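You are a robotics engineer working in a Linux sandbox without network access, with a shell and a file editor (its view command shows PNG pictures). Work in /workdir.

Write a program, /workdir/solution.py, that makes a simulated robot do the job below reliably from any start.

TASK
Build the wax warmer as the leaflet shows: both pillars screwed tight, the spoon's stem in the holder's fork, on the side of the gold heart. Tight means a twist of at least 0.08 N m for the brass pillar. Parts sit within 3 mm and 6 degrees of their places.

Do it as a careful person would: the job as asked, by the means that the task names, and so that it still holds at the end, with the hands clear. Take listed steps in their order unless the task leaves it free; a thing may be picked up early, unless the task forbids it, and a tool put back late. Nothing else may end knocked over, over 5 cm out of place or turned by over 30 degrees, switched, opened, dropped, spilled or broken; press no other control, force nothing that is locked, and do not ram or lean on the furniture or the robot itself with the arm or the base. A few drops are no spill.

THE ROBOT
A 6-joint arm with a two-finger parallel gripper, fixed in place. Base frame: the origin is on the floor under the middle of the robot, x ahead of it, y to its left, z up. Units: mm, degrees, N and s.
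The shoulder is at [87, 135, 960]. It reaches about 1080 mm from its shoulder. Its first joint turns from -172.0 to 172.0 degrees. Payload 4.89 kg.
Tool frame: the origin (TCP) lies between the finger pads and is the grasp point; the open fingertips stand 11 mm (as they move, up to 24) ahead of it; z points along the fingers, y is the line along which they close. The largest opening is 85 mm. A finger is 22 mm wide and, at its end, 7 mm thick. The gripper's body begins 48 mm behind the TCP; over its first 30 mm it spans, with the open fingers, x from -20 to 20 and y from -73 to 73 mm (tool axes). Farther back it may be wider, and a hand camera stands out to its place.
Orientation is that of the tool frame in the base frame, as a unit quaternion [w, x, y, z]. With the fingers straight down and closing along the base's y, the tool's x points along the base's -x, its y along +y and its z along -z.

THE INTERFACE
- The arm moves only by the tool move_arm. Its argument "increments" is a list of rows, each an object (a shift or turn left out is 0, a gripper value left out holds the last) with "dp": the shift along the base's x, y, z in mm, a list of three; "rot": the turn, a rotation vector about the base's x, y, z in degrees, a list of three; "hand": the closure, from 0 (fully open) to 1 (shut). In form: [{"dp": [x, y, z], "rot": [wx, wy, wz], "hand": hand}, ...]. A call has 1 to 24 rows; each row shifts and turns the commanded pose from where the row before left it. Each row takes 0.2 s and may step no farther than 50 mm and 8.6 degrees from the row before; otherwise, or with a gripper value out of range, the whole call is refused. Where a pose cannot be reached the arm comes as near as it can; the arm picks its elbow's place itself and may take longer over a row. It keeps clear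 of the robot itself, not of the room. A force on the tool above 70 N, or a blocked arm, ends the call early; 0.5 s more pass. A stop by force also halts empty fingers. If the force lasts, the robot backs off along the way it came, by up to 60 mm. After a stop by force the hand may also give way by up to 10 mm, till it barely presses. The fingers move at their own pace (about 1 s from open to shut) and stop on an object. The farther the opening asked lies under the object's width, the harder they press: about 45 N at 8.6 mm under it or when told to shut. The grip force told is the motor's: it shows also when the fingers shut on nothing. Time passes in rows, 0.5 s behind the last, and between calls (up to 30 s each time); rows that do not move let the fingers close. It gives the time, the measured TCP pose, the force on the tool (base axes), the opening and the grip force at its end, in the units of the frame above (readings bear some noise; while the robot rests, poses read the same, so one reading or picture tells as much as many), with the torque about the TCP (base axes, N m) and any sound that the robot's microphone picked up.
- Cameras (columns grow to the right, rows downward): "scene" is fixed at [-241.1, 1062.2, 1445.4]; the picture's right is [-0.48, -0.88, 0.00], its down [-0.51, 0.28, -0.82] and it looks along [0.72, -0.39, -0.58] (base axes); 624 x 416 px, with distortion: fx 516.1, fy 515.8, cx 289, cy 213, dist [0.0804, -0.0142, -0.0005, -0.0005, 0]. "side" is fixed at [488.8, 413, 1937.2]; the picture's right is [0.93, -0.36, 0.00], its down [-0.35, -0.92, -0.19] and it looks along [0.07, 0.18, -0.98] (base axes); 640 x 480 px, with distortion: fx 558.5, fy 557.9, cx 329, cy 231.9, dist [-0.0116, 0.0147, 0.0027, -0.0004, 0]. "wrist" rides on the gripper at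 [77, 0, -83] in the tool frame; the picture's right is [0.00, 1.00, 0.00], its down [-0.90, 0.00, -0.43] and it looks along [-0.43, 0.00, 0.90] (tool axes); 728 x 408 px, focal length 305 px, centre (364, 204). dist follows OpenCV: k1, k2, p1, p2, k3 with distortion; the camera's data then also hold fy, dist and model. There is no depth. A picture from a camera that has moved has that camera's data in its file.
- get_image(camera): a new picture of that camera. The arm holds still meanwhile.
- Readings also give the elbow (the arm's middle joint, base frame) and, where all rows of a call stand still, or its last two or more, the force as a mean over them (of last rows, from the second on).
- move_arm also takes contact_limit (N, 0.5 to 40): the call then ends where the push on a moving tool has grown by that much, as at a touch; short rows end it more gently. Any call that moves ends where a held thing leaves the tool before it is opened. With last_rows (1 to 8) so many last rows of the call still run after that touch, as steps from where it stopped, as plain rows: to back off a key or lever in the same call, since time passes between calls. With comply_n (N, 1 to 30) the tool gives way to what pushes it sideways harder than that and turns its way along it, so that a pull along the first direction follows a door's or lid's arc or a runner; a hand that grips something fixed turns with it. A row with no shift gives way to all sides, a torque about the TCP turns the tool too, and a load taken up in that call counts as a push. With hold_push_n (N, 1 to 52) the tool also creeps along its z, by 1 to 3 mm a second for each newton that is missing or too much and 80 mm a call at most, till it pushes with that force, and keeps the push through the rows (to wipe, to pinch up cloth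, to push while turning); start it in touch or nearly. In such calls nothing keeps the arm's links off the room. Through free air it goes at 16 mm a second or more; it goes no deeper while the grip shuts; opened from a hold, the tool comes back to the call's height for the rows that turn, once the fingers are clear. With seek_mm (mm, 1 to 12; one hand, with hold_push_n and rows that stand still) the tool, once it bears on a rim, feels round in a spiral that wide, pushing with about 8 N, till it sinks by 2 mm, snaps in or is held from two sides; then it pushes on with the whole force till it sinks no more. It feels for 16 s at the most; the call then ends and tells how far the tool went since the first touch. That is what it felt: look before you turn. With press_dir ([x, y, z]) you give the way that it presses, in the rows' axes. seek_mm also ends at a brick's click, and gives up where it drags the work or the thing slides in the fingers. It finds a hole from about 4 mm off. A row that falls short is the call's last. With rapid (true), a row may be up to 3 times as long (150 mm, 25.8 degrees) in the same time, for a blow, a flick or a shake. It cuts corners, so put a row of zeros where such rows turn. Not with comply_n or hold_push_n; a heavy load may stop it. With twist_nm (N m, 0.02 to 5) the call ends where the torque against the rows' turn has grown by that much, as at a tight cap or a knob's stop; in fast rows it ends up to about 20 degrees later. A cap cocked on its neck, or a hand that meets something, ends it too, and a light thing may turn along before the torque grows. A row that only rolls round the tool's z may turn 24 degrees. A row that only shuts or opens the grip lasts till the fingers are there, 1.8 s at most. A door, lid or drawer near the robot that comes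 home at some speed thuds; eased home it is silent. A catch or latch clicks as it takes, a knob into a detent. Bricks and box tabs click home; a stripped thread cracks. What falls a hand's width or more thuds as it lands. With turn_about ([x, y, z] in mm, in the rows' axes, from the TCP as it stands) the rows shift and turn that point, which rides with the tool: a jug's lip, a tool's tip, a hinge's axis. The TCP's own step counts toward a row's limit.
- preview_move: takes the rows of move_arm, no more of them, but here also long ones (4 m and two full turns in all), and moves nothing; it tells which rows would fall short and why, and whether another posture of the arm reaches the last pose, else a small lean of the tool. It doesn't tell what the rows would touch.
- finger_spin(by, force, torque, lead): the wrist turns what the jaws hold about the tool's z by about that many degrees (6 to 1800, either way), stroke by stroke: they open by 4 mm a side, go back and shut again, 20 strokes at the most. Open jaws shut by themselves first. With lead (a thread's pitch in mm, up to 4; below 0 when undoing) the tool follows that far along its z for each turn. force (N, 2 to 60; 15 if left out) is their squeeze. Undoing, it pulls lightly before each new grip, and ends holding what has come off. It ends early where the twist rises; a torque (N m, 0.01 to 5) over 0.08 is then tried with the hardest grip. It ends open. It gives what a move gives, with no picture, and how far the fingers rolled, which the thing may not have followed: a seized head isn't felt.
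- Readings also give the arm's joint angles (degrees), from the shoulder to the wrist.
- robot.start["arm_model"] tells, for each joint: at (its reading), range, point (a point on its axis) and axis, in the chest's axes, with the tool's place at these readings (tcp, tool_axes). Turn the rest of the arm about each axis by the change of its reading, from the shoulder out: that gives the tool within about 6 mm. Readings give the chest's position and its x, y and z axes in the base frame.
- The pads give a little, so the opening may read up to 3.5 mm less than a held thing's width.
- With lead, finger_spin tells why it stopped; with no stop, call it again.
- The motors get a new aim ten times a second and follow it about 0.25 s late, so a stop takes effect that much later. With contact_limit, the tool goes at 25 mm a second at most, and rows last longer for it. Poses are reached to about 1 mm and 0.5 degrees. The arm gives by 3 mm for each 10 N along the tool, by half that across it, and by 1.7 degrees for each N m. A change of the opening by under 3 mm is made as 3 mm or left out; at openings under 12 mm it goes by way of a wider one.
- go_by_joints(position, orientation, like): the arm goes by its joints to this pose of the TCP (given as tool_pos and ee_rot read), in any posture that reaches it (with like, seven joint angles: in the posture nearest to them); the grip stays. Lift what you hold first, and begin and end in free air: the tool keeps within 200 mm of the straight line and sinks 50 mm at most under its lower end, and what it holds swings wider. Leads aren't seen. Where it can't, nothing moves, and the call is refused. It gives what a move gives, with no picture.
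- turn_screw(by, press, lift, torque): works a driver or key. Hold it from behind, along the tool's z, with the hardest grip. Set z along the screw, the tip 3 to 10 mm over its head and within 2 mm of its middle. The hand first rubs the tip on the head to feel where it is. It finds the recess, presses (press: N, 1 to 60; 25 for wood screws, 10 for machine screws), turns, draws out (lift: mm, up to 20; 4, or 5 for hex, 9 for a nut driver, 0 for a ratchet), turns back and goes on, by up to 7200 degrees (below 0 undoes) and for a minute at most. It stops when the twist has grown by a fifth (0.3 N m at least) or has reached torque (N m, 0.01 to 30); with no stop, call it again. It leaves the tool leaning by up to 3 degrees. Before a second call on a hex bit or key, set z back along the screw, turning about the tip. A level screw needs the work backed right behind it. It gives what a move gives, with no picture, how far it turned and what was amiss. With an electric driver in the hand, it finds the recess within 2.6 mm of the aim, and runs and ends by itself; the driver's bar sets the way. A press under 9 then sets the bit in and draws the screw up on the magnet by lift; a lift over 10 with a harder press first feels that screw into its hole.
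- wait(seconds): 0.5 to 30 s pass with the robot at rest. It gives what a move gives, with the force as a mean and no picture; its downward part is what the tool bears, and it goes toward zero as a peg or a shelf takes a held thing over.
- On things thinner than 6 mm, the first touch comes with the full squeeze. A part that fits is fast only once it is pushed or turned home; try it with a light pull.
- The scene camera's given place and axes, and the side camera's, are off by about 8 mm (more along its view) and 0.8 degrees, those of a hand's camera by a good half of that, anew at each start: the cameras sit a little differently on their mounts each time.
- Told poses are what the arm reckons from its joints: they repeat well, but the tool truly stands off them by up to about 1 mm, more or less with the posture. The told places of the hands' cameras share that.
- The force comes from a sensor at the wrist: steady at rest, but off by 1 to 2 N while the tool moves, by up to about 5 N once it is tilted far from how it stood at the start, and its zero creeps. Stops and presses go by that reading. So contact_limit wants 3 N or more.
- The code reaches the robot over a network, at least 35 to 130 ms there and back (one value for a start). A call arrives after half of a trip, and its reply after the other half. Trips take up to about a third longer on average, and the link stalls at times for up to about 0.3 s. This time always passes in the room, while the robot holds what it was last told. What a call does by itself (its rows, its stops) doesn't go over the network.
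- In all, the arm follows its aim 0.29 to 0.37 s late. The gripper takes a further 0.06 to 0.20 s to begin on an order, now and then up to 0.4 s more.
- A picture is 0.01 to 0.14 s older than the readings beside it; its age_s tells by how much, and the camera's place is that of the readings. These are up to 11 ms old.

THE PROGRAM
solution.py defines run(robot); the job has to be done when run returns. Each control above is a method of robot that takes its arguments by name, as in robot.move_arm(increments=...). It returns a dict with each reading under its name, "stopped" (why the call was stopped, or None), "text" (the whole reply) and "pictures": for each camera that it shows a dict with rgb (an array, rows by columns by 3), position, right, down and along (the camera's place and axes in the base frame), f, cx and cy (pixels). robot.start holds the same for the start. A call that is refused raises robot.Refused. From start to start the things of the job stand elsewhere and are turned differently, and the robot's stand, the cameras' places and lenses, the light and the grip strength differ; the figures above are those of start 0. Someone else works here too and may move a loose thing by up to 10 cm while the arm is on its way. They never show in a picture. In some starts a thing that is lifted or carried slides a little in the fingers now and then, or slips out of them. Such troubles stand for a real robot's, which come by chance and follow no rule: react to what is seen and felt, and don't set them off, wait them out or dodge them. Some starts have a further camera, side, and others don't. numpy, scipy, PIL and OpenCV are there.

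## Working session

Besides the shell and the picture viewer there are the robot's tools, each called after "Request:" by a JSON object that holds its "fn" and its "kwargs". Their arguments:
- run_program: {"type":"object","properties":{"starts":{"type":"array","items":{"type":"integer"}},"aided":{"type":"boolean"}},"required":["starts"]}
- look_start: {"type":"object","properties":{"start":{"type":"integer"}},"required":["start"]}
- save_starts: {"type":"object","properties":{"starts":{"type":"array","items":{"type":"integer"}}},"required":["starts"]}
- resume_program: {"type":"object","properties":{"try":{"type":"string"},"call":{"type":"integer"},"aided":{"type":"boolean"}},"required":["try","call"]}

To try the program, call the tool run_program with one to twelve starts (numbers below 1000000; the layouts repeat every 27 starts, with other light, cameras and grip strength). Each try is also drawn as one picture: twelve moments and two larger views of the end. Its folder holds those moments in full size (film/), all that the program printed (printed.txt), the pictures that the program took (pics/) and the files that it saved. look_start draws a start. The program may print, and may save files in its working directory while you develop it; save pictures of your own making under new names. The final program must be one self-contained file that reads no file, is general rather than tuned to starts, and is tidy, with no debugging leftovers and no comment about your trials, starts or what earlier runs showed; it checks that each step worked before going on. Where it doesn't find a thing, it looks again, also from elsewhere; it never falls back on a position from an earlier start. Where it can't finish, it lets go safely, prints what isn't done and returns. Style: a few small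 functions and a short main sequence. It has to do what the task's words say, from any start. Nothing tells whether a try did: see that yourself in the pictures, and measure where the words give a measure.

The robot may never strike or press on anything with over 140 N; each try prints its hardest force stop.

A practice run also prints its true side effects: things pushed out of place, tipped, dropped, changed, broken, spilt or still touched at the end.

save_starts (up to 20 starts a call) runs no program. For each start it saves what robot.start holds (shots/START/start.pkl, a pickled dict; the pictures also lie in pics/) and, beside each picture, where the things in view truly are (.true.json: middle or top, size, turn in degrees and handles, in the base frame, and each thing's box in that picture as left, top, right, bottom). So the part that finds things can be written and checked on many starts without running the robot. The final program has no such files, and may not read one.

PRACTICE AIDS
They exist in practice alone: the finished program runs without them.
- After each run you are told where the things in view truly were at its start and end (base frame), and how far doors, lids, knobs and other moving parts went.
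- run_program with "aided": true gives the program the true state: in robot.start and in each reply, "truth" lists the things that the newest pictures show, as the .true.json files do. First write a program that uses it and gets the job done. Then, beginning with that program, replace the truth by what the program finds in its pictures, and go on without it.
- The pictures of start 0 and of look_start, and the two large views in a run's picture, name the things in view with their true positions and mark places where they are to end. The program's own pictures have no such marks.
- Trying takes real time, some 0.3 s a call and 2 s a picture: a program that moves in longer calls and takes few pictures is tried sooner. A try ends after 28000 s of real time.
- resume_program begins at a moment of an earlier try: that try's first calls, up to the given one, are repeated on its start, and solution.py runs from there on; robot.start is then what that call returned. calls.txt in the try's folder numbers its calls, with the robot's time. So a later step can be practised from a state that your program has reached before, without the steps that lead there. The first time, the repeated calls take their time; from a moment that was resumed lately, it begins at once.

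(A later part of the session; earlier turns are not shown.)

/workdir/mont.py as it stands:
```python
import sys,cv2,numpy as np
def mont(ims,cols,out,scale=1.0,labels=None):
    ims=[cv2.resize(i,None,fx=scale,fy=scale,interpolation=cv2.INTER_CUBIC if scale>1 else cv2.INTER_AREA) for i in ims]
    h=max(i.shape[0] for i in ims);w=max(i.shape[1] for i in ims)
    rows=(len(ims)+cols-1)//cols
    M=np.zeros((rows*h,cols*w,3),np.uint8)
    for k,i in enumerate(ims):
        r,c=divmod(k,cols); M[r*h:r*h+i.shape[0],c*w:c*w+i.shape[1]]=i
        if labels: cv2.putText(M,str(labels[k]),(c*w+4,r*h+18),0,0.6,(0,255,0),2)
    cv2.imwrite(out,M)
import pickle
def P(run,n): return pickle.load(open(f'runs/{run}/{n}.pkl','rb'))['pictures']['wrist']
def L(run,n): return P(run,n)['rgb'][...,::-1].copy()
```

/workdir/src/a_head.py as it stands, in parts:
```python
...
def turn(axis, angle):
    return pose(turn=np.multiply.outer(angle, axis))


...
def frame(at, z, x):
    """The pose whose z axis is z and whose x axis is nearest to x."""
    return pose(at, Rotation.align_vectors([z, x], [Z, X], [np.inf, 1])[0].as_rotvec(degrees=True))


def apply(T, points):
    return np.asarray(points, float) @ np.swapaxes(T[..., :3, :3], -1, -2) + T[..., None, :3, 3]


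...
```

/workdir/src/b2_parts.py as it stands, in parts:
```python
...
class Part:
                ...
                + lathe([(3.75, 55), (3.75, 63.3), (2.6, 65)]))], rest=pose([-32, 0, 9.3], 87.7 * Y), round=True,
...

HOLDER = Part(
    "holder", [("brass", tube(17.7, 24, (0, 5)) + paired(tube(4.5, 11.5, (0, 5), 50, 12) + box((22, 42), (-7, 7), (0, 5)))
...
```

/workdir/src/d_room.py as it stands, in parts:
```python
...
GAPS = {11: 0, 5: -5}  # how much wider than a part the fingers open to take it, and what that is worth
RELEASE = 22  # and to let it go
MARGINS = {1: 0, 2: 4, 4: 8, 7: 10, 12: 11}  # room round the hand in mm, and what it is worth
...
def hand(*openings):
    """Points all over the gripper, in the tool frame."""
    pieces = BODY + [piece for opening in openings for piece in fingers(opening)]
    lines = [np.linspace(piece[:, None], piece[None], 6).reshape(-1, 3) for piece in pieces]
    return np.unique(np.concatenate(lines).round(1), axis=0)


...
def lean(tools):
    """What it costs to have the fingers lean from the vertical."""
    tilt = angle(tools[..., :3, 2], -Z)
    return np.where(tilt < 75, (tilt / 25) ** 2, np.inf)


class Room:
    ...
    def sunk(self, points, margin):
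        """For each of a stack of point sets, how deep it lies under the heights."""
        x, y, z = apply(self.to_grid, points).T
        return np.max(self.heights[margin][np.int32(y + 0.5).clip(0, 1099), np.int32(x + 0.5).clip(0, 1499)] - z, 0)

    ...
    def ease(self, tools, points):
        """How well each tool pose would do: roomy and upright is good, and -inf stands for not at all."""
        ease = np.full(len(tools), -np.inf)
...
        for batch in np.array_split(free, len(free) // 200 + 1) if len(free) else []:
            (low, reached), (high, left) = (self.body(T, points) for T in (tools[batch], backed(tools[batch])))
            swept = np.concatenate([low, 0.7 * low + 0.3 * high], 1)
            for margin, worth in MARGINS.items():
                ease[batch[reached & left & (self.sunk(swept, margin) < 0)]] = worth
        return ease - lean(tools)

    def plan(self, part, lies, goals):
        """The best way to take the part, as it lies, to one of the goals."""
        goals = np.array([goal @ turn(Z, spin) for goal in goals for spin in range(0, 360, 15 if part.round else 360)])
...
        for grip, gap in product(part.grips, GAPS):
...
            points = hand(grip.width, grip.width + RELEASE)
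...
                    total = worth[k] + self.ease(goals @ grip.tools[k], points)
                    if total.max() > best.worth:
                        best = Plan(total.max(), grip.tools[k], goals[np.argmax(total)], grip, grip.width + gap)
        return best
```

```bash
cd /workdir; python3 - <<'E'
s=open('src/b2_parts.py').read()
a=s.index("    entry=5, grips=[grip(15,"); b=s.index("HOLDER = Part(")
s=s[:a]+'''    entry=5, grips=[grip(width, [turn(Z, roll) @ frame([0, 0, z], X, side) for z in heights
                                 for roll in range(-42, 43, 7) for side in (Z, -Z)],
                         range(-40, 41, 10), (7.5, 6, 4.5, 3), worth=worth)
                    for width, heights, worth in ((15, (27, 21, 34, 15, 40), 0), (22.8, (53,), -7))])

'''+s[b:]
open('src/b2_parts.py','w').write(s)
s=open('src/d_room.py').read()
a=s.index("        best = Plan(-np.inf)")
s=s[:a]+'''        best, roomy = Plan(-np.inf), max(MARGINS.values())
        for grip, gap in product(part.grips, GAPS):
            takes, worth = lies @ grip.tools, grip.worth + GAPS[gap]
            to_come = roomy - np.min([lean(goal @ grip.tools) for goal in goals], 0)
            hopeful = worth + roomy - lean(takes) + to_come > best.worth
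            worth[~hopeful] = -np.inf
            worth[hopeful] += self.ease(takes[hopeful], hand(grip.width, grip.width + gap))
            points = hand(grip.width, grip.width + RELEASE)
            for k in np.argsort(-worth - to_come)[:30]:
                if worth[k] + to_come[k] > best.worth:
                    total = worth[k] + self.ease(goals @ grip.tools[k], points)
                    if total.max() > best.worth:
                        best = Plan(total.max(), grip.tools[k], goals[np.argmax(total)], grip, grip.width + gap)
        return best


'''
s=s.replace("free = np.flatnonzero(self.sunk(apply(tools, points[points[:, 2] > 5]), 1) < 0)","free = np.flatnonzero((lean(tools) < np.inf) & (self.sunk(apply(tools, points[points[:, 2] > 5]), 1) < 0))")
open('src/d_room.py','w').write(s)
E
python3 t10.py | grep -E "\||^ ?[0-9]+ [1-9][0-9]s"
```

```text
 0 |pi NONE stage 29.9 t15/14 o26 then 23 6s
 6 |sp NONE stage 25.5 t 3/ 6 o53 then 30 3s
 4 |pi 12.5 t27/70 o26 stage 29.5 t 7/ 2 o26 then 23 6s
 7 |pi NONE stage 31.6 t 1/ 2 o26 then 23 |sp NONE stage 25.5 t 3/ 6 o53 then 30 6s
12 |pi 10.6 t21/70 o26 stage 27.0 t14/ 3 o26 then 23 3s
13 |sp  9.0 t21/20 o17 stage 25.5 t 2/ 4 o53 then 30 4s
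14 |pi NONE stage 23.1 t15/ 8 o33 then 23 7s
16 |te NONE stage 25.0 t27/45 o49 then 29 4s
18 |sp  8.5 t16/41 o17 stage 19.3 t26/27 o53 then 30 3s
19 |pi NONE stage 31.4 t 7/ 8 o26 then 23 7s
23 |te NONE stage 25.6 t19/45 o49 then 29 |pi 12.6 t20/70 o33 stage 27.0 t15/ 3 o26 then 23 |pi  6.6 t22/70 o20 stage 28.8 t 3/ 2 o26 then 23 6s
```

```bash
cd /workdir; ls; ls src; wc -l src/*; cat src/a_head.py src/b1_shapes.py src/b2_parts.py
```

```text
cal.pkl
coarse.pkl
crop.py
cs.py
fine.pkl
ft.py
g1.py
g2.py
g3.py
g4.py
geo.py
gt.pkl
lib_explore.py
mont.py
off.py
pics
runs
shots
solution.py
src
start0
t1.py
t10.py
t11.py
t2.py
t3.py
t4.py
t5.out
t5.py
t6.py
t7.py
t8.py
t9.py
v
a_head.py
b1_shapes.py
b2_parts.py
b3_sight.py
c_arm.py
d_room.py
x_dev.py
   59 src/a_head.py
   47 src/b1_shapes.py
   81 src/b2_parts.py
  171 src/b3_sight.py
   95 src/c_arm.py
   84 src/d_room.py
    8 src/x_dev.py
  545 total
from collections import namedtuple
from dataclasses import dataclass, field
from itertools import islice, product

import cv2
import numpy as np
from scipy.ndimage import gaussian_filter1d, map_coordinates
from scipy.spatial.transform import Rotation

X, Y, Z = np.eye(3)


class Trouble(Exception):
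    """A step did not go as it should have."""


# ---------------------------------------------------------------- poses (4 x 4, mm and degrees)

def pose(at=(0, 0, 0), turn=(0, 0, 0)):
    """The pose with this origin and rotation vector; both may be stacks."""
    turn = np.asarray(turn, float)
    T = np.tile(np.eye(4), turn.shape[:-1] + (1, 1))
    T[..., :3, :3] = Rotation.from_rotvec(turn, degrees=True).as_matrix()
    T[..., :3, 3] = at
    return T


def turn(axis, angle):
    return pose(turn=np.multiply.outer(angle, axis))


def turn_of(T):
    return Rotation.from_matrix(T[..., :3, :3]).as_rotvec(degrees=True)


def frame(at, z, x):
    """The pose whose z axis is z and whose x axis is nearest to x."""
    return pose(at, Rotation.align_vectors([z, x], [Z, X], [np.inf, 1])[0].as_rotvec(degrees=True))


def apply(T, points):
    return np.asarray(points, float) @ np.swapaxes(T[..., :3, :3], -1, -2) + T[..., None, :3, 3]


def spot(T, point=(0, 0, 0)):
    return T[..., :3, :3] @ np.asarray(point, float) + T[..., :3, 3]


def raised(T, height):
    return pose(height * Z) @ T


def angle(a, b):
    return np.degrees(np.arccos(np.clip(np.sum(a * b, -1), -1, 1)))


inv, norm = np.linalg.inv, np.linalg.norm


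# ---------------------------------------------------------------- shapes, as lists of convex pieces

def circle(radius, z=0, x=0, y=0, count=24):
    a = np.linspace(0, 2 * np.pi, count, endpoint=False)
    return np.c_[x + radius * np.cos(a), y + radius * np.sin(a), np.full(count, z)]


def lathe(profile, x=0, y=0):
    """A turned shape, from the (radius, z) points of its profile."""
    return [np.r_[circle(*low, x, y), circle(*high, x, y)] for low, high in zip(profile, profile[1:])]


def prism(corners, *heights):
    return [np.array([(c[0], c[1], z) for c in corners for z in heights], float)]


def box(xs, ys, zs):
    return prism([(x, y) for x in xs for y in ys], *zs)


def tube(inner, outer, heights, x=0, count=24):
    edge = np.stack([circle(radius, 0, x, 0, count) for radius in (inner, outer)], 1)
    return [prism([*edge[i - 1], *edge[i]], *heights)[0] for i in range(count)]


def moved(T, pieces):
    return [apply(T, piece) for piece in pieces]


def paired(pieces):
    """The pieces, and the same turned half round z."""
    return pieces + moved(turn(Z, 180), pieces)


def fingertip(opening):
    """How far the fingertips stand ahead of the TCP."""
    return np.sqrt(57.15 ** 2 - (opening / 2 - 5.5) ** 2) - 32.9


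def fingers(opening):
    """Pads, their backs and the linkage, in the tool frame."""
    y, z = opening / 2, fingertip(opening)
    knuckles = [(x, *yz) for x in (-19, 19) for yz in ((y + 3, z - 42), (y + 22, z - 40), (73, -62), (10, -70))]
    return paired(box((-11, 11), (y, y + 7), (z - 38, z)) + box((-11, 11), (y, y + 13.5), (z - 42, z - 7))
                  + [np.array(knuckles)])


# ---------------------------------------------------------------- the parts and the workplace

Grip = namedtuple("Grip", "tools worth width shut")


def grip(width, holds, pitches, depths, shut=0, worth=0):
    """Ways to hold a part where it is this wide, as tool poses in its frame, and what each is worth.

    A hold is a frame midway between the pads, with z along the fingers and y across them; the first lies best.
    The fingers lean about y by a pitch, their tips reach past the hold by a depth, and they close to shut.
    """
    hold, pitch, depth = map(np.array, zip(*product(holds, pitches, depths)))
    tools = hold @ turn(Y, pitch) @ pose(np.outer(depth - fingertip(width), Z), np.zeros((len(depth), 3)))
    return Grip(tools, worth + 3.5 * np.sqrt(depth) - 0.15 * norm(spot(hold) - spot(holds[0]), axis=1), width, shut)


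@dataclass(eq=False)
class Part:
    name: str
    looks: list  # (colour, pieces): outlines that show against their surroundings
    hidden: list = field(default_factory=list)  # pieces that take room but show no sure outline
    rest: np.ndarray = field(default_factory=pose)  # how it lies on a flat top
    round: bool = False  # alike all round its z axis
    entry: float = 0  # how far above its place it may first touch
    grips: list = ()

    def __post_init__(self):
        self.pieces = [piece for _, pieces in self.looks for piece in pieces] + self.hidden
        self.corners = np.concatenate(self.pieces)
        self.middle = (self.corners.min(0) + self.corners.max(0)) / 2
        self.size = np.ptp(self.corners, axis=0).max()


BASE = Part("base", [
    ("dark", prism(np.concatenate([circle(12, 0, x, y) for x in (-58, 58) for y in (-30.5, 30.5)]), -16, 0)),
    ("bright", paired(lathe([(4, 0), (4, 8), (2.9, 10)], 50))
     + [np.r_[circle(4.6, 0.3, x, -29.7), [(0, -41, 0.3)]] for x in (-4.4, 4.4)])])

LIGHT = Part(
    "tea light", [("pale", [circle(19, 15.5, count=36)])], lathe([(19, 0), (19, 15.5)]), round=True, entry=5,
    grips=[grip(38, [turn(Z, spin) @ frame([0, 0, 11.5], -Z, X) for spin in range(0, 360, 15)],
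                range(-45, 46, 15), (4.5, 2.5), shut=34.5)])

PILLAR = Part(
    "pillar", [("brass", lathe([(9.3, 0), (9.3, 2.2), (7.5, 5.5), (7.5, 49), (11.4, 52.5), (11.4, 55)])
                + lathe([(3.75, 55), (3.75, 63.3), (2.6, 65)]))], rest=pose([-32, 0, 9.3], 87.7 * Y), round=True,
    entry=5, grips=[grip(width, [turn(Z, roll) @ frame([0, 0, z], X, side) for z in heights
                                 for roll in range(-42, 43, 7) for side in (Z, -Z)],
                         range(-40, 41, 10), (7.5, 6, 4.5, 3), worth=worth)
                    for width, heights, worth in ((15, (27, 21, 34, 15, 40), 0), (22.8, (53,), -7))])

HOLDER = Part(
    "holder", [("brass", tube(17.7, 24, (0, 5)) + paired(tube(4.5, 11.5, (0, 5), 50, 12) + box((22, 42), (-7, 7), (0, 5)))
                + box((-6.3, 6.3), (-46.5, -22), (0, 5))
                + moved(pose([0, -43.7, 0]), paired(box((3, 6.3), (-2.8, 2.8), (0, 12))))
                + prism([(-5, 22), (5, 22), (-8.8, 32), (8.8, 32), (-5.6, 40.7), (5.6, 40.7), (0, 46.4)], 0, 5))],
    entry=10, grips=[grip(48, [turn(Z, spin) @ frame([0, 0, 2.5], -Z, X) for spin in range(45, 360, 90)],
                          range(-24, 25, 8), (6, 4, 2, 1))])

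SPOON = Part(
    "spoon", [("red", moved(turn(X, 90), lathe([(1.8, 20), (1.8, 55)])
                            + lathe([(3.7, 55), (6, 58), (6, 104), (4.3, 111)]))), ("wine", [circle(15.6)])],
    lathe([(8, -14), (17, -1.7)]) + lathe([(21, -1.7), (21, 0)]), rest=pose([0, 0, 14], 4 * X), entry=13,
    grips=[grip(12, [turn(Y, roll) @ frame([0, y, 0], -Z, side) for y in (-68, -80, -92)
                     for roll in range(-48, 49, 12) for side in (Y, -Y)], range(-30, 31, 10), (7, 5, 3.5, 2.3)),
           grip(42, [turn(Z, spin) @ frame([0, 0, -0.8], -Z, side) for spin in range(-45, 46, 15) for side in (Y, -Y)],
                range(-40, 41, 10), (6, 4, 2.5), worth=-5)])

# The workplace, from the middle of the base's top: x along the studs, y away from the robot.
DESK, BOARD = -25, -16
STANDS = (box((-300, 300), (-95, 95), (DESK, BOARD))
          + paired(box((52, 79), (22, 51), (BOARD, -6)) + box((52, 79), (-51, -22), (BOARD, -6)))
          + moved(pose([165, 19, 0]), paired(box((35, 65), (-15, 16), (BOARD, -8))
                                             + box((-10, 10), (33, 44), (BOARD, -8))))
          + lathe([(24, BOARD), (24, 2)], 266, 55) + box((250, 282), (9, 18), (BOARD, 2))
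          + lathe([(3, BOARD), (3, -8)], -220, 8) + lathe([(3, BOARD), (3, -8)], -151, 42))
BACKDROP = ([box((-610, -178), (y, 500), (DESK, 1.45 * (y - 103) + DESK + 10))[0] for y in range(105, 290, 7)]
            + box((-180, 700), (195, 500), (DESK, 45)) + lathe([(127, DESK), (127, 105)], 185, 280)
            + lathe([(55, DESK), (55, 135)], 385, 276))
```

```bash
cd /workdir; cat src/b3_sight.py
```

```text
# ---------------------------------------------------------------- sight

# Weights on the logarithms of red, green and blue: steps in these sums are free of exposure and colour cast.
COLOURS = {"dark": (0, -0.3, 0), "bright": (0, 0.3, 0), "pale": (-0.75, 0, 1),
           "brass": (-0.5, 1.1, -0.6), "red": (1, -1.6, 0.6), "wine": (0.45, -0.9, 0.27)}

SURE, LIKELY = 0.66, 0.5  # shares of an outline that the pictures bear out


class View:
    """A picture, with its camera's pose and the patches where something is in the way."""

    def __init__(self, picture, mount=pose()):
        self.camera = frame(picture["position"], picture["along"], picture["right"]) @ mount
        self.focal, self.centre = picture["f"], np.array([picture["cx"], picture["cy"]])
        self.bulge = picture.get("dist", [0])[0]
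        logs = cv2.GaussianBlur(np.log(np.float32(picture["rgb"]) + 12), (0, 0), 0.6)
        self.shades = {colour: logs @ np.float32(weights) for colour, weights in COLOURS.items()}
        glint = np.clip((cv2.blur(picture["rgb"][..., 1], (3, 3)) - 170.0) / 40, 0, 1)
        closed = cv2.morphologyEx(self.shades["brass"], cv2.MORPH_CLOSE, disc(6))
        self.shades["brass"] += glint * (closed - self.shades["brass"])
        self.clear = np.pad(np.ones(np.subtract(logs.shape[:2], 8), np.float32), 4)

    def project(self, points):
        local = apply(inv(self.camera), points)
        flat = local[..., :2] / np.maximum(local[..., 2:], 5)
        return flat * (1 + self.bulge * np.sum(flat ** 2, -1, keepdims=True)) * self.focal + self.centre

    def shows(self, point):
        return sample(self.clear, self.project([point]))[0] > 0.5

    def cover(self, pieces, margin=4):
        for piece in pieces:
            hull = cv2.convexHull(np.int32(self.project(piece)))
            cv2.fillConvexPoly(self.clear, hull, 0)
            cv2.polylines(self.clear, [hull], True, 0, 2 * margin)
        return self

    def outline(self, pieces):
        """Points on the pieces' joint silhouette, their pixels, and the outward normals there."""
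        points = np.concatenate(pieces)
        pixels = self.project(points)
        corner, size = pixels.min(0) - 4, np.ptp(pixels, axis=0) + 8
        zoom = min(3, 1200 / size.max())
        inside = np.zeros(np.int32(size[::-1] * zoom) + 1, np.uint8)
        drawn, ends, done = np.float32((pixels - corner) * zoom), [], 0
        for piece in pieces:
            hull = done + cv2.convexHull(drawn[done:done + len(piece)], returnPoints=False)[:, 0]
            cv2.fillConvexPoly(inside, np.int32(drawn[hull] * 16), 1, shift=4)
            ends += zip(hull, [*hull[1:], hull[0]])
            done += len(piece)
        first, last = np.transpose(ends)
        run = np.r_[0, np.cumsum(norm(pixels[last] - pixels[first], axis=1))]
        edge, part = np.divmod(np.interp(np.arange(0.1, run[-1], 2), run, np.arange(len(run))), 1)
        first, last = first[np.int32(edge)], last[np.int32(edge)]
        normals = (pixels[last] - pixels[first]) @ [[0, -1], [1, 0]]
        normals /= norm(normals, axis=1, keepdims=True) + 1e-9
        points = points[first] + part[:, None] * (points[last] - points[first])
        pixels = self.project(points)
        keep = ~sample(inside, (pixels + np.multiply.outer([0.8, 2], normals) - corner) * zoom).any(0)
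        return points[keep], pixels[keep], normals[keep]

    def edges(self, colour, pixels, normals, reach):
        """How far along each normal the colour ends, and how plain that edge is (0 to 1)."""
        offsets = np.arange(-reach - 1, reach + 1.1, 0.25)
        profiles = sample(self.shades[colour], pixels[:, None] + offsets[:, None] * normals[:, None])
        slopes = -4 * gaussian_filter1d(profiles, 2.5, axis=1, order=1, mode="nearest")
        best = np.argmax(slopes * np.exp(-0.4 * (offsets / reach) ** 2), axis=1)
        return offsets[best], np.clip(slopes[np.arange(len(best)), best] / 0.04 - 0.3, 0, 1)


def disc(radius):
    return cv2.getStructuringElement(cv2.MORPH_ELLIPSE, (2 * radius + 1,) * 2)


def sample(image, pixels):
    return map_coordinates(image, [pixels[..., 1], pixels[..., 0]], order=1)


def fit(views, part, guess, slack=(30, 30), reaches=(8, 6, 4, 3, 2, 2), calibrate=False):
    """Moves the part from the guess (slack: mm, degrees) till its outlines lie on the pictures' edges.

    Returns its pose and the share of its outline that is borne out. With calibrate, the views' cameras
    move as well, all alike on their mounts. The unknowns are the part's shift and turn, the camera's,
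    and for each outline how much blur swells it.
    """
    T, swells = guess, np.eye(len(part.looks))
    stiffness = 1 / np.r_[np.repeat([*slack, *((10, 2) if calibrate else (1e-4, 1e-4))], 3), [0.4] * len(swells)]
    for reach in reaches:
        middle, rows = spot(T, part.middle), []
        for view in views:
            for swell, (colour, pieces) in zip(swells, part.looks):
                points, pixels, normals = view.outline(moved(T, pieces))
                local = apply(inv(view.camera), points)
                pull = np.c_[view.focal * normals, np.sum(normals * (view.centre - pixels), 1)] / local[:, 2:]
                push = pull @ view.camera[:3, :3].T
                rows.append(np.c_[push, np.radians(np.cross(points - middle, push)),
                                  -pull, -np.radians(np.cross(local, pull)), np.tile(swell, (len(points), 1)),
                                  np.transpose(view.edges(colour, pixels, normals, reach)), sample(view.clear, pixels)])
        rows = np.concatenate(rows)
        J, (offsets, plain, clear) = rows[:, :-3], rows[:, -3:].T
        strayed, step = np.zeros((2, len(stiffness)))
        strayed[:6] = np.r_[middle - spot(guess, part.middle), turn_of(T @ inv(guess))]
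        for scale in reach * np.array([1, 0.5, 0.3, 0.3]):
            weights = clear * plain / (1 + ((offsets - J @ step) / scale) ** 2) ** 2 / reach
            step = np.linalg.solve(J.T * weights @ J + np.diag(stiffness ** 2),
                                   J.T * weights @ offsets - stiffness ** 2 * strayed)
        T = pose(middle + step[:3], step[3:6]) @ pose(-middle) @ T
        for view in views if calibrate else []:
            view.camera = view.camera @ pose(step[6:9], step[9:12])
    return T, np.sum(clear * plain * (np.abs(offsets - J @ step) < 1)) / np.sum(np.maximum(clear, 0.1))


def sightings(views, part, floor, places):
    """Yields poses at which the part, lying on the floor, looks like the pictures: the best first.

    The places are a grid of points in the floor's frame, 2 mm apart.
    """
    points = apply(floor, places)
    pixels = [view.project(points) for view in views]
    weights = [sample(view.clear, at) / norm(points - spot(view.camera), axis=-1) ** 12
               for view, at in zip(views, pixels)]
    total = np.sum(weights, 0)
    yaws = np.arange(0, 360, 10 if part is not LIGHT else 360)
    scores = np.zeros((len(yaws), *total.shape), np.float32)
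    for colour, pieces in part.looks:
        plan = sum(sample(view.shades[colour], at) * weight for view, at, weight in zip(views, pixels, weights))
        plan = plan / np.maximum(total, 1e-60)
        plan = np.float32(np.where(total > 0, plan, np.median(plan[total > 0])))
        for score, yaw in zip(scores, yaws):
            inside = np.zeros((131, 131), np.float32)
            for piece in moved(turn(Z, yaw) @ part.rest, pieces):
                cv2.fillConvexPoly(inside, cv2.convexHull(np.int32(piece[:, :2] * 8 + 65 * 16)), 1, shift=4)
            around = cv2.dilate(inside, disc(4)) - inside
            score += cv2.filter2D(plan, -1, inside / inside.sum() - around / around.sum())
    best = scores.max(0) * (total > 0)
    while best.max() > 0:
        cell = np.unravel_index(np.argmax(best), best.shape)
        yield floor @ pose(places[cell] * [1, 1, 0], yaws[np.argmax(scores[:, *cell])] * Z) @ part.rest
        best[norm(places - places[cell], axis=-1) < 10 + part.size / 5] = 0


def grid(xs, ys, z):
    return np.stack(np.meshgrid(np.arange(*xs, 2.0), np.arange(*ys, 2.0), [z]), -1)[:, :, 0]


def best_fit(views, part, guess, tries=14):
    """Like fit, but also from poses round the best one so far, some of them turned end for end."""
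    random = np.random.default_rng(0)
    best, best_support = guess, 0
    for k in range(tries):
        middle = spot(best, part.middle)
        shake = random.normal(0, [4, 4, 4, 14, 14, 4]) * (k > 1)
        start = pose(middle + shake[:3], shake[3:]) @ turn(Z, 180 * (k % 4 == 1)) @ pose(-middle) @ best
        T, support = fit(views, part, start, reaches=(10, 8, 6, 4, 3, 3, 2, 2)[3 * (k % 3 == 0):])
        if support > best_support and abs(T[2, 2] - guess[2, 2]) < 0.7:
            best, best_support = T, support
    return best, best_support


def search(views, part, floor, places):
    """The part's likeliest pose on this floor, and the share of its outline that is borne out."""
    best = None, 0
    for guess in islice(sightings(views, part, floor, places), 8):
        showing = [view for view in views if view.shows(spot(guess, part.middle))] or views
        best = max(best, best_fit(showing, part, guess), key=lambda found: found[1])
        if best[1] > SURE:
            break
    return best
```

```bash
cd /workdir; cat src/c_arm.py src/d_room.py src/x_dev.py; cat off.py
```

```text
# ---------------------------------------------------------------- the arm

class Kinematics:
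    """The arm's joints, from the model that the robot gives of itself."""

    def __init__(self, start):
        model = start["arm_model"]
        self.live = [i for i, axis in enumerate(model["axis"]) if np.any(axis)]
        self.rest, self.range, self.axes, points = (
            np.array(model[key])[self.live] for key in ("at", "range", "axis", "point"))
        self.points = points + start["chest position"]
        self.tool = frame(np.add(model["tcp"], start["chest position"]),
                          model["tool_axes"][2], model["tool_axes"][0])

    def forward(self, joints):
        """Tool poses, and each joint's point and axis, for a stack of joint angles."""
        T, points, axes = np.eye(4), [], []
        for point, axis, change in zip(self.points, self.axes, (joints - self.rest).T):
            T = T @ pose(point) @ turn(axis, change) @ pose(-point)
            points.append(spot(T, point))
            axes.append(T[:, :3, :3] @ axis)
        return T @ self.tool, np.stack(points, 1), np.stack(axes, 1)

    def inverse(self, goals):
        """Joint angles for a stack of tool poses, and which of them lie well within reach."""
        goals = np.asarray(goals)
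        bearing = lambda T: np.degrees(np.arctan2(T[..., 1, 3], T[..., 0, 3]))
        joints = np.tile([0.0, 45, 70, 110, 90, 0], (len(goals), 1))
        joints[:, 0] = bearing(goals) - 7
        for step in range(25):
            T, points, axes = self.forward(joints)
            if step == 0:
                side = np.swapaxes(T[:, :3, :3], 1, 2) @ goals[:, :3, :3]
                joints[:, 5] = np.degrees(np.arctan2(side[:, 1, 0] - side[:, 0, 1], side[:, 0, 0] + side[:, 1, 1]))
                continue
            error = np.c_[spot(goals) - spot(T), 200 * np.radians(turn_of(goals @ inv(T)))]
            J = np.concatenate([np.cross(axes, spot(T)[:, None] - points), 200 * axes], 2)
            change = np.linalg.solve(J @ np.swapaxes(J, 1, 2) + 25 * np.eye(6), J @ error[..., None])
            joints += np.clip(np.degrees(change[..., 0]), -20, 20)
            joints[:, 2] = np.maximum(joints[:, 2], 8)
        joints[:, 5] = (joints[:, 5] + 180) % 360 - 180
        inside = (joints > self.range[:, 0] + [5, 5, 14, 5, 5, 5]) & (joints < self.range[:, 1] - 5)
        return joints, (norm(error, axis=1) < 0.5) & inside.all(1) & (np.abs(joints[:, 4] - 90) < 68)


class Arm:
    """Moves the tool, and keeps its commanded pose (aim) and the last readings."""

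    def __init__(self, robot):
        self.robot, self.kin = robot, Kinematics(robot.start)
        self.note(robot.start)

    def note(self, reply):
        w, x, y, z = reply["ee_rot"]
        self.aim = self.tool = pose(reply["tool_pos"], Rotation.from_quat([x, y, z, w]).as_rotvec(degrees=True))
        self.reply, self.opening = reply, reply["opening"]

    def move(self, *goals, step=45, opening=None, **options):
        """Goes through these poses along straight lines; False if the arm stopped or fell short."""
        rows, last = [], self.aim
        for goal in goals:
            shift, swing = spot(goal) - spot(last), turn_of(goal @ inv(last))
            count = int(np.ceil(max(norm(shift) / step, norm(swing) / 8.3, 1)))
            rows += [{"dp": (shift / count).tolist(), "rot": (swing / count).tolist()}] * count
            last = goal
        if opening is not None:
            rows[0] = {**rows[0], "hand": float(np.clip(1 - opening / 85, 0, 1))}
        for first in range(0, len(rows), 24):
            self.note(self.robot.move_arm(increments=rows[first:first + 24], **options))
            if self.reply["stopped"] or any(key.startswith("out of reach") for key in self.reply):
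                say('   halt', brief(self.reply))  #dev
                return False
        self.aim = last
        return True

    def route(self, goal):
        """Poses from the aim to the goal with the joints turning evenly, never below the straight line."""
        (first, last), _ = self.kin.inverse([self.aim, goal])
        for count in range(2, 200):
            path = self.kin.forward(np.linspace(first, last, count))[0]
            path[:, 2, 3] = np.maximum(path[:, 2, 3], np.linspace(self.aim[2, 3], goal[2, 3], count))
            path[0], path[-1] = self.aim, goal
            if (norm(np.diff(spot(path), axis=0), axis=1).max() < 38
                    and norm(turn_of(path[1:] @ inv(path[:-1])), axis=1).max() < 8.2):
                return path
        raise Trouble("there is no way to that pose")

    def grip(self, opening):
        self.move(self.aim, opening=opening)
        return self.opening

    def settle(self):
        self.note(self.robot.wait(seconds=0.5))


# ---------------------------------------------------------------- room for the hand

CAMERA = frame([77, 0, -84], [-0.431, 0, 0.902], Y)
BODY = (box((-22, 22), (-45, 45), (-100, -45)) + box((63, 100), (-25, 25), (-117, -80))
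        + box((-56, 66), (-19, 19), (-121, -82)) + prism(circle(43, count=8), -90, -190))
WRIST = np.concatenate([circle(72 * np.cos(dip), -72 * np.sin(dip), count=10) for dip in (0, 0.6, 1.2)])
GAPS = {11: 0, 5: -5}  # how much wider than a part the fingers open to take it, and what that is worth
RELEASE = 22  # and to let it go
MARGINS = {1: 0, 2: 4, 4: 8, 7: 10, 12: 11}  # room round the hand in mm, and what it is worth
Plan = namedtuple("Plan", "worth grasp goal grip opening", defaults=[None] * 4)


def hand(*openings):
    """Points all over the gripper, in the tool frame."""
    pieces = BODY + [piece for opening in openings for piece in fingers(opening)]
    lines = [np.linspace(piece[:, None], piece[None], 6).reshape(-1, 3) for piece in pieces]
    return np.unique(np.concatenate(lines).round(1), axis=0)


def backed(tool, distance=40):
    """The tool drawn back from what it holds: half upwards, half along its fingers."""
    way = Z - tool[..., :3, 2]
    tool = tool.copy()
    tool[..., :3, 3] += distance * way / norm(way, axis=-1, keepdims=True)
    return tool


def lean(tools):
    """What it costs to have the fingers lean from the vertical."""
    tilt = angle(tools[..., :3, 2], -Z)
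    return np.where(tilt < 75, (tilt / 25) ** 2, np.inf)


class Room:
    """How high things stand round the site, on a millimetre grid, once for each of the margins."""

    def __init__(self, kin, site, pieces):
        self.kin, self.to_grid = kin, pose([750, 600, 0]) @ inv(site)
        heights = np.full((1100, 1500), DESK, np.float32)
        for piece in sorted(moved(self.to_grid, pieces), key=lambda piece: piece[:, 2].max()):
            cv2.fillConvexPoly(heights, cv2.convexHull(np.int32(piece[:, :2].round())), float(piece[:, 2].max()))
        self.heights = {margin: cv2.dilate(heights, disc(margin)) for margin in MARGINS}

    def sunk(self, points, margin):
        """For each of a stack of point sets, how deep it lies under the heights."""
        x, y, z = apply(self.to_grid, points).T
        return np.max(self.heights[margin][np.int32(y + 0.5).clip(0, 1099), np.int32(x + 0.5).clip(0, 1499)] - z, 0)

    def body(self, tools, points):
        """The points (tool frame) and the wrist at each tool pose, and whether the arm gets there."""
        joints, reached = self.kin.inverse(tools)
        wrist = (self.kin.forward(joints)[1][:, 3:5, None] + WRIST).reshape(len(tools), -1, 3)
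        return np.concatenate([apply(tools, points), wrist], 1), reached

    def ease(self, tools, points):
        """How well each tool pose would do: roomy and upright is good, and -inf stands for not at all."""
        ease = np.full(len(tools), -np.inf)
        free = np.flatnonzero((lean(tools) < np.inf) & (self.sunk(apply(tools, points[points[:, 2] > 5]), 1) < 0))
        for batch in np.array_split(free, len(free) // 200 + 1) if len(free) else []:
            (low, reached), (high, left) = (self.body(T, points) for T in (tools[batch], backed(tools[batch])))
            swept = np.concatenate([low, 0.7 * low + 0.3 * high], 1)
            for margin, worth in MARGINS.items():
                ease[batch[reached & left & (self.sunk(swept, margin) < 0)]] = worth
        return ease - lean(tools)

    def plan(self, part, lies, goals):
        """The best way to take the part, as it lies, to one of the goals."""
        goals = np.array([goal @ turn(Z, spin) for goal in goals for spin in range(0, 360, 15 if part.round else 360)])
        best, roomy = Plan(-np.inf), max(MARGINS.values())
        for grip, gap in product(part.grips, GAPS):
            takes, worth = lies @ grip.tools, grip.worth + GAPS[gap]
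            to_come = roomy - np.min([lean(goal @ grip.tools) for goal in goals], 0)
            hopeful = worth + roomy - lean(takes) + to_come > best.worth
            worth[~hopeful] = -np.inf
            worth[hopeful] += self.ease(takes[hopeful], hand(grip.width, grip.width + gap))
            points = hand(grip.width, grip.width + RELEASE)
            for k in np.argsort(-worth - to_come)[:30]:
                if worth[k] + to_come[k] > best.worth:
                    total = worth[k] + self.ease(goals @ grip.tools[k], points)
                    if total.max() > best.worth:
                        best = Plan(total.max(), grip.tools[k], goals[np.argmax(total)], grip, grip.width + gap)
        return best


import pickle
np.set_printoptions(precision=2,suppress=True,linewidth=170)
def brief(o):
    return ' | '.join(l for l in o['text'].split('\n') if not l.startswith(('chest','elbow','joints allow','ee_rot','joint angles')))
def pic(a,name,cam='wrist'):
    o=a.robot.get_image(camera=cam); o['aim']=a.aim; o['tool']=a.tool; o['opening']=a.opening
    pickle.dump(o,open(f'{name}.pkl','wb')); return o
def tr(o,name): return [(t['centre'],t['yaw'],t['tilt']) for t in o.get('truth',[]) if t['name']==name]
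"""offline harness"""
import glob,pickle,sys,time,os
os.environ['OMP_NUM_THREADS']='1';os.environ['OPENBLAS_NUM_THREADS']='1'
for f in sorted(glob.glob('/workdir/src/[a-e]*.py')): exec(compile(open(f).read(),f,'exec'))
from mont import mont
cv2.setNumThreads(1)
np.set_printoptions(precision=2,suppress=True,linewidth=190)
RUNS={int(r.split('start')[1]):r for r in sorted(glob.glob('runs/01[123]_start*'),key=lambda r:int(r.split('start')[1]))}
NOM=frame([77,0,-84],[-0.431,0,0.902],Y)
def O(r,n): return pickle.load(open(f'{r}/{n}.pkl','rb'))
def V(r,n,mount=pose()):
    o=O(r,n); v=View(o['pictures']['wrist'],mount); v.rgb=o['pictures']['wrist']['rgb']; v.o=o
    v.cover(moved(o['tool'],fingers(o['opening'])),4 if mount[0,3] else 22); return v
def truth(r,name):
    s={}
    for n in('survey0','survey1','survey2'):
        for t in O(r,n)['truth']:
            if t['name'].endswith(name): s[tuple(np.round(t['centre']))]=t
    return list(s.values())
def draw(v,items,S=3,pad=12,crop=True):
    im=v.rgb[...,::-1].copy(); im[v.clear<.5]=im[v.clear<.5]//2+np.uint8([70,0,0]); A=[]
    im=cv2.resize(im,None,fx=S,fy=S,interpolation=cv2.INTER_CUBIC)
    for part,T in items:
        for c,p in part.looks:
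            P=v.outline(moved(T,p))[1]; P=P[sample(v.clear,P)>.5]; A.append(P)
            for u in P:
                x,y=np.round((u+.5)*S-.5).astype(int); im[y:y+1+(S>2),x:x+1+(S>2)]=(255,255,0)
    A=np.concatenate(A)
    if not crop or not len(A): return im
    lo=np.maximum((A.min(0)-pad)*S,0).astype(int); hi=((A.max(0)+pad)*S).astype(int)
    return im[lo[1]:hi[1],lo[0]:hi[0]]
def pmap(f,keys):
    import multiprocessing as mp
    with mp.get_context('fork').Pool(2) as p: return p.map(f,list(keys),1)
def say(*a): print(*a)
```

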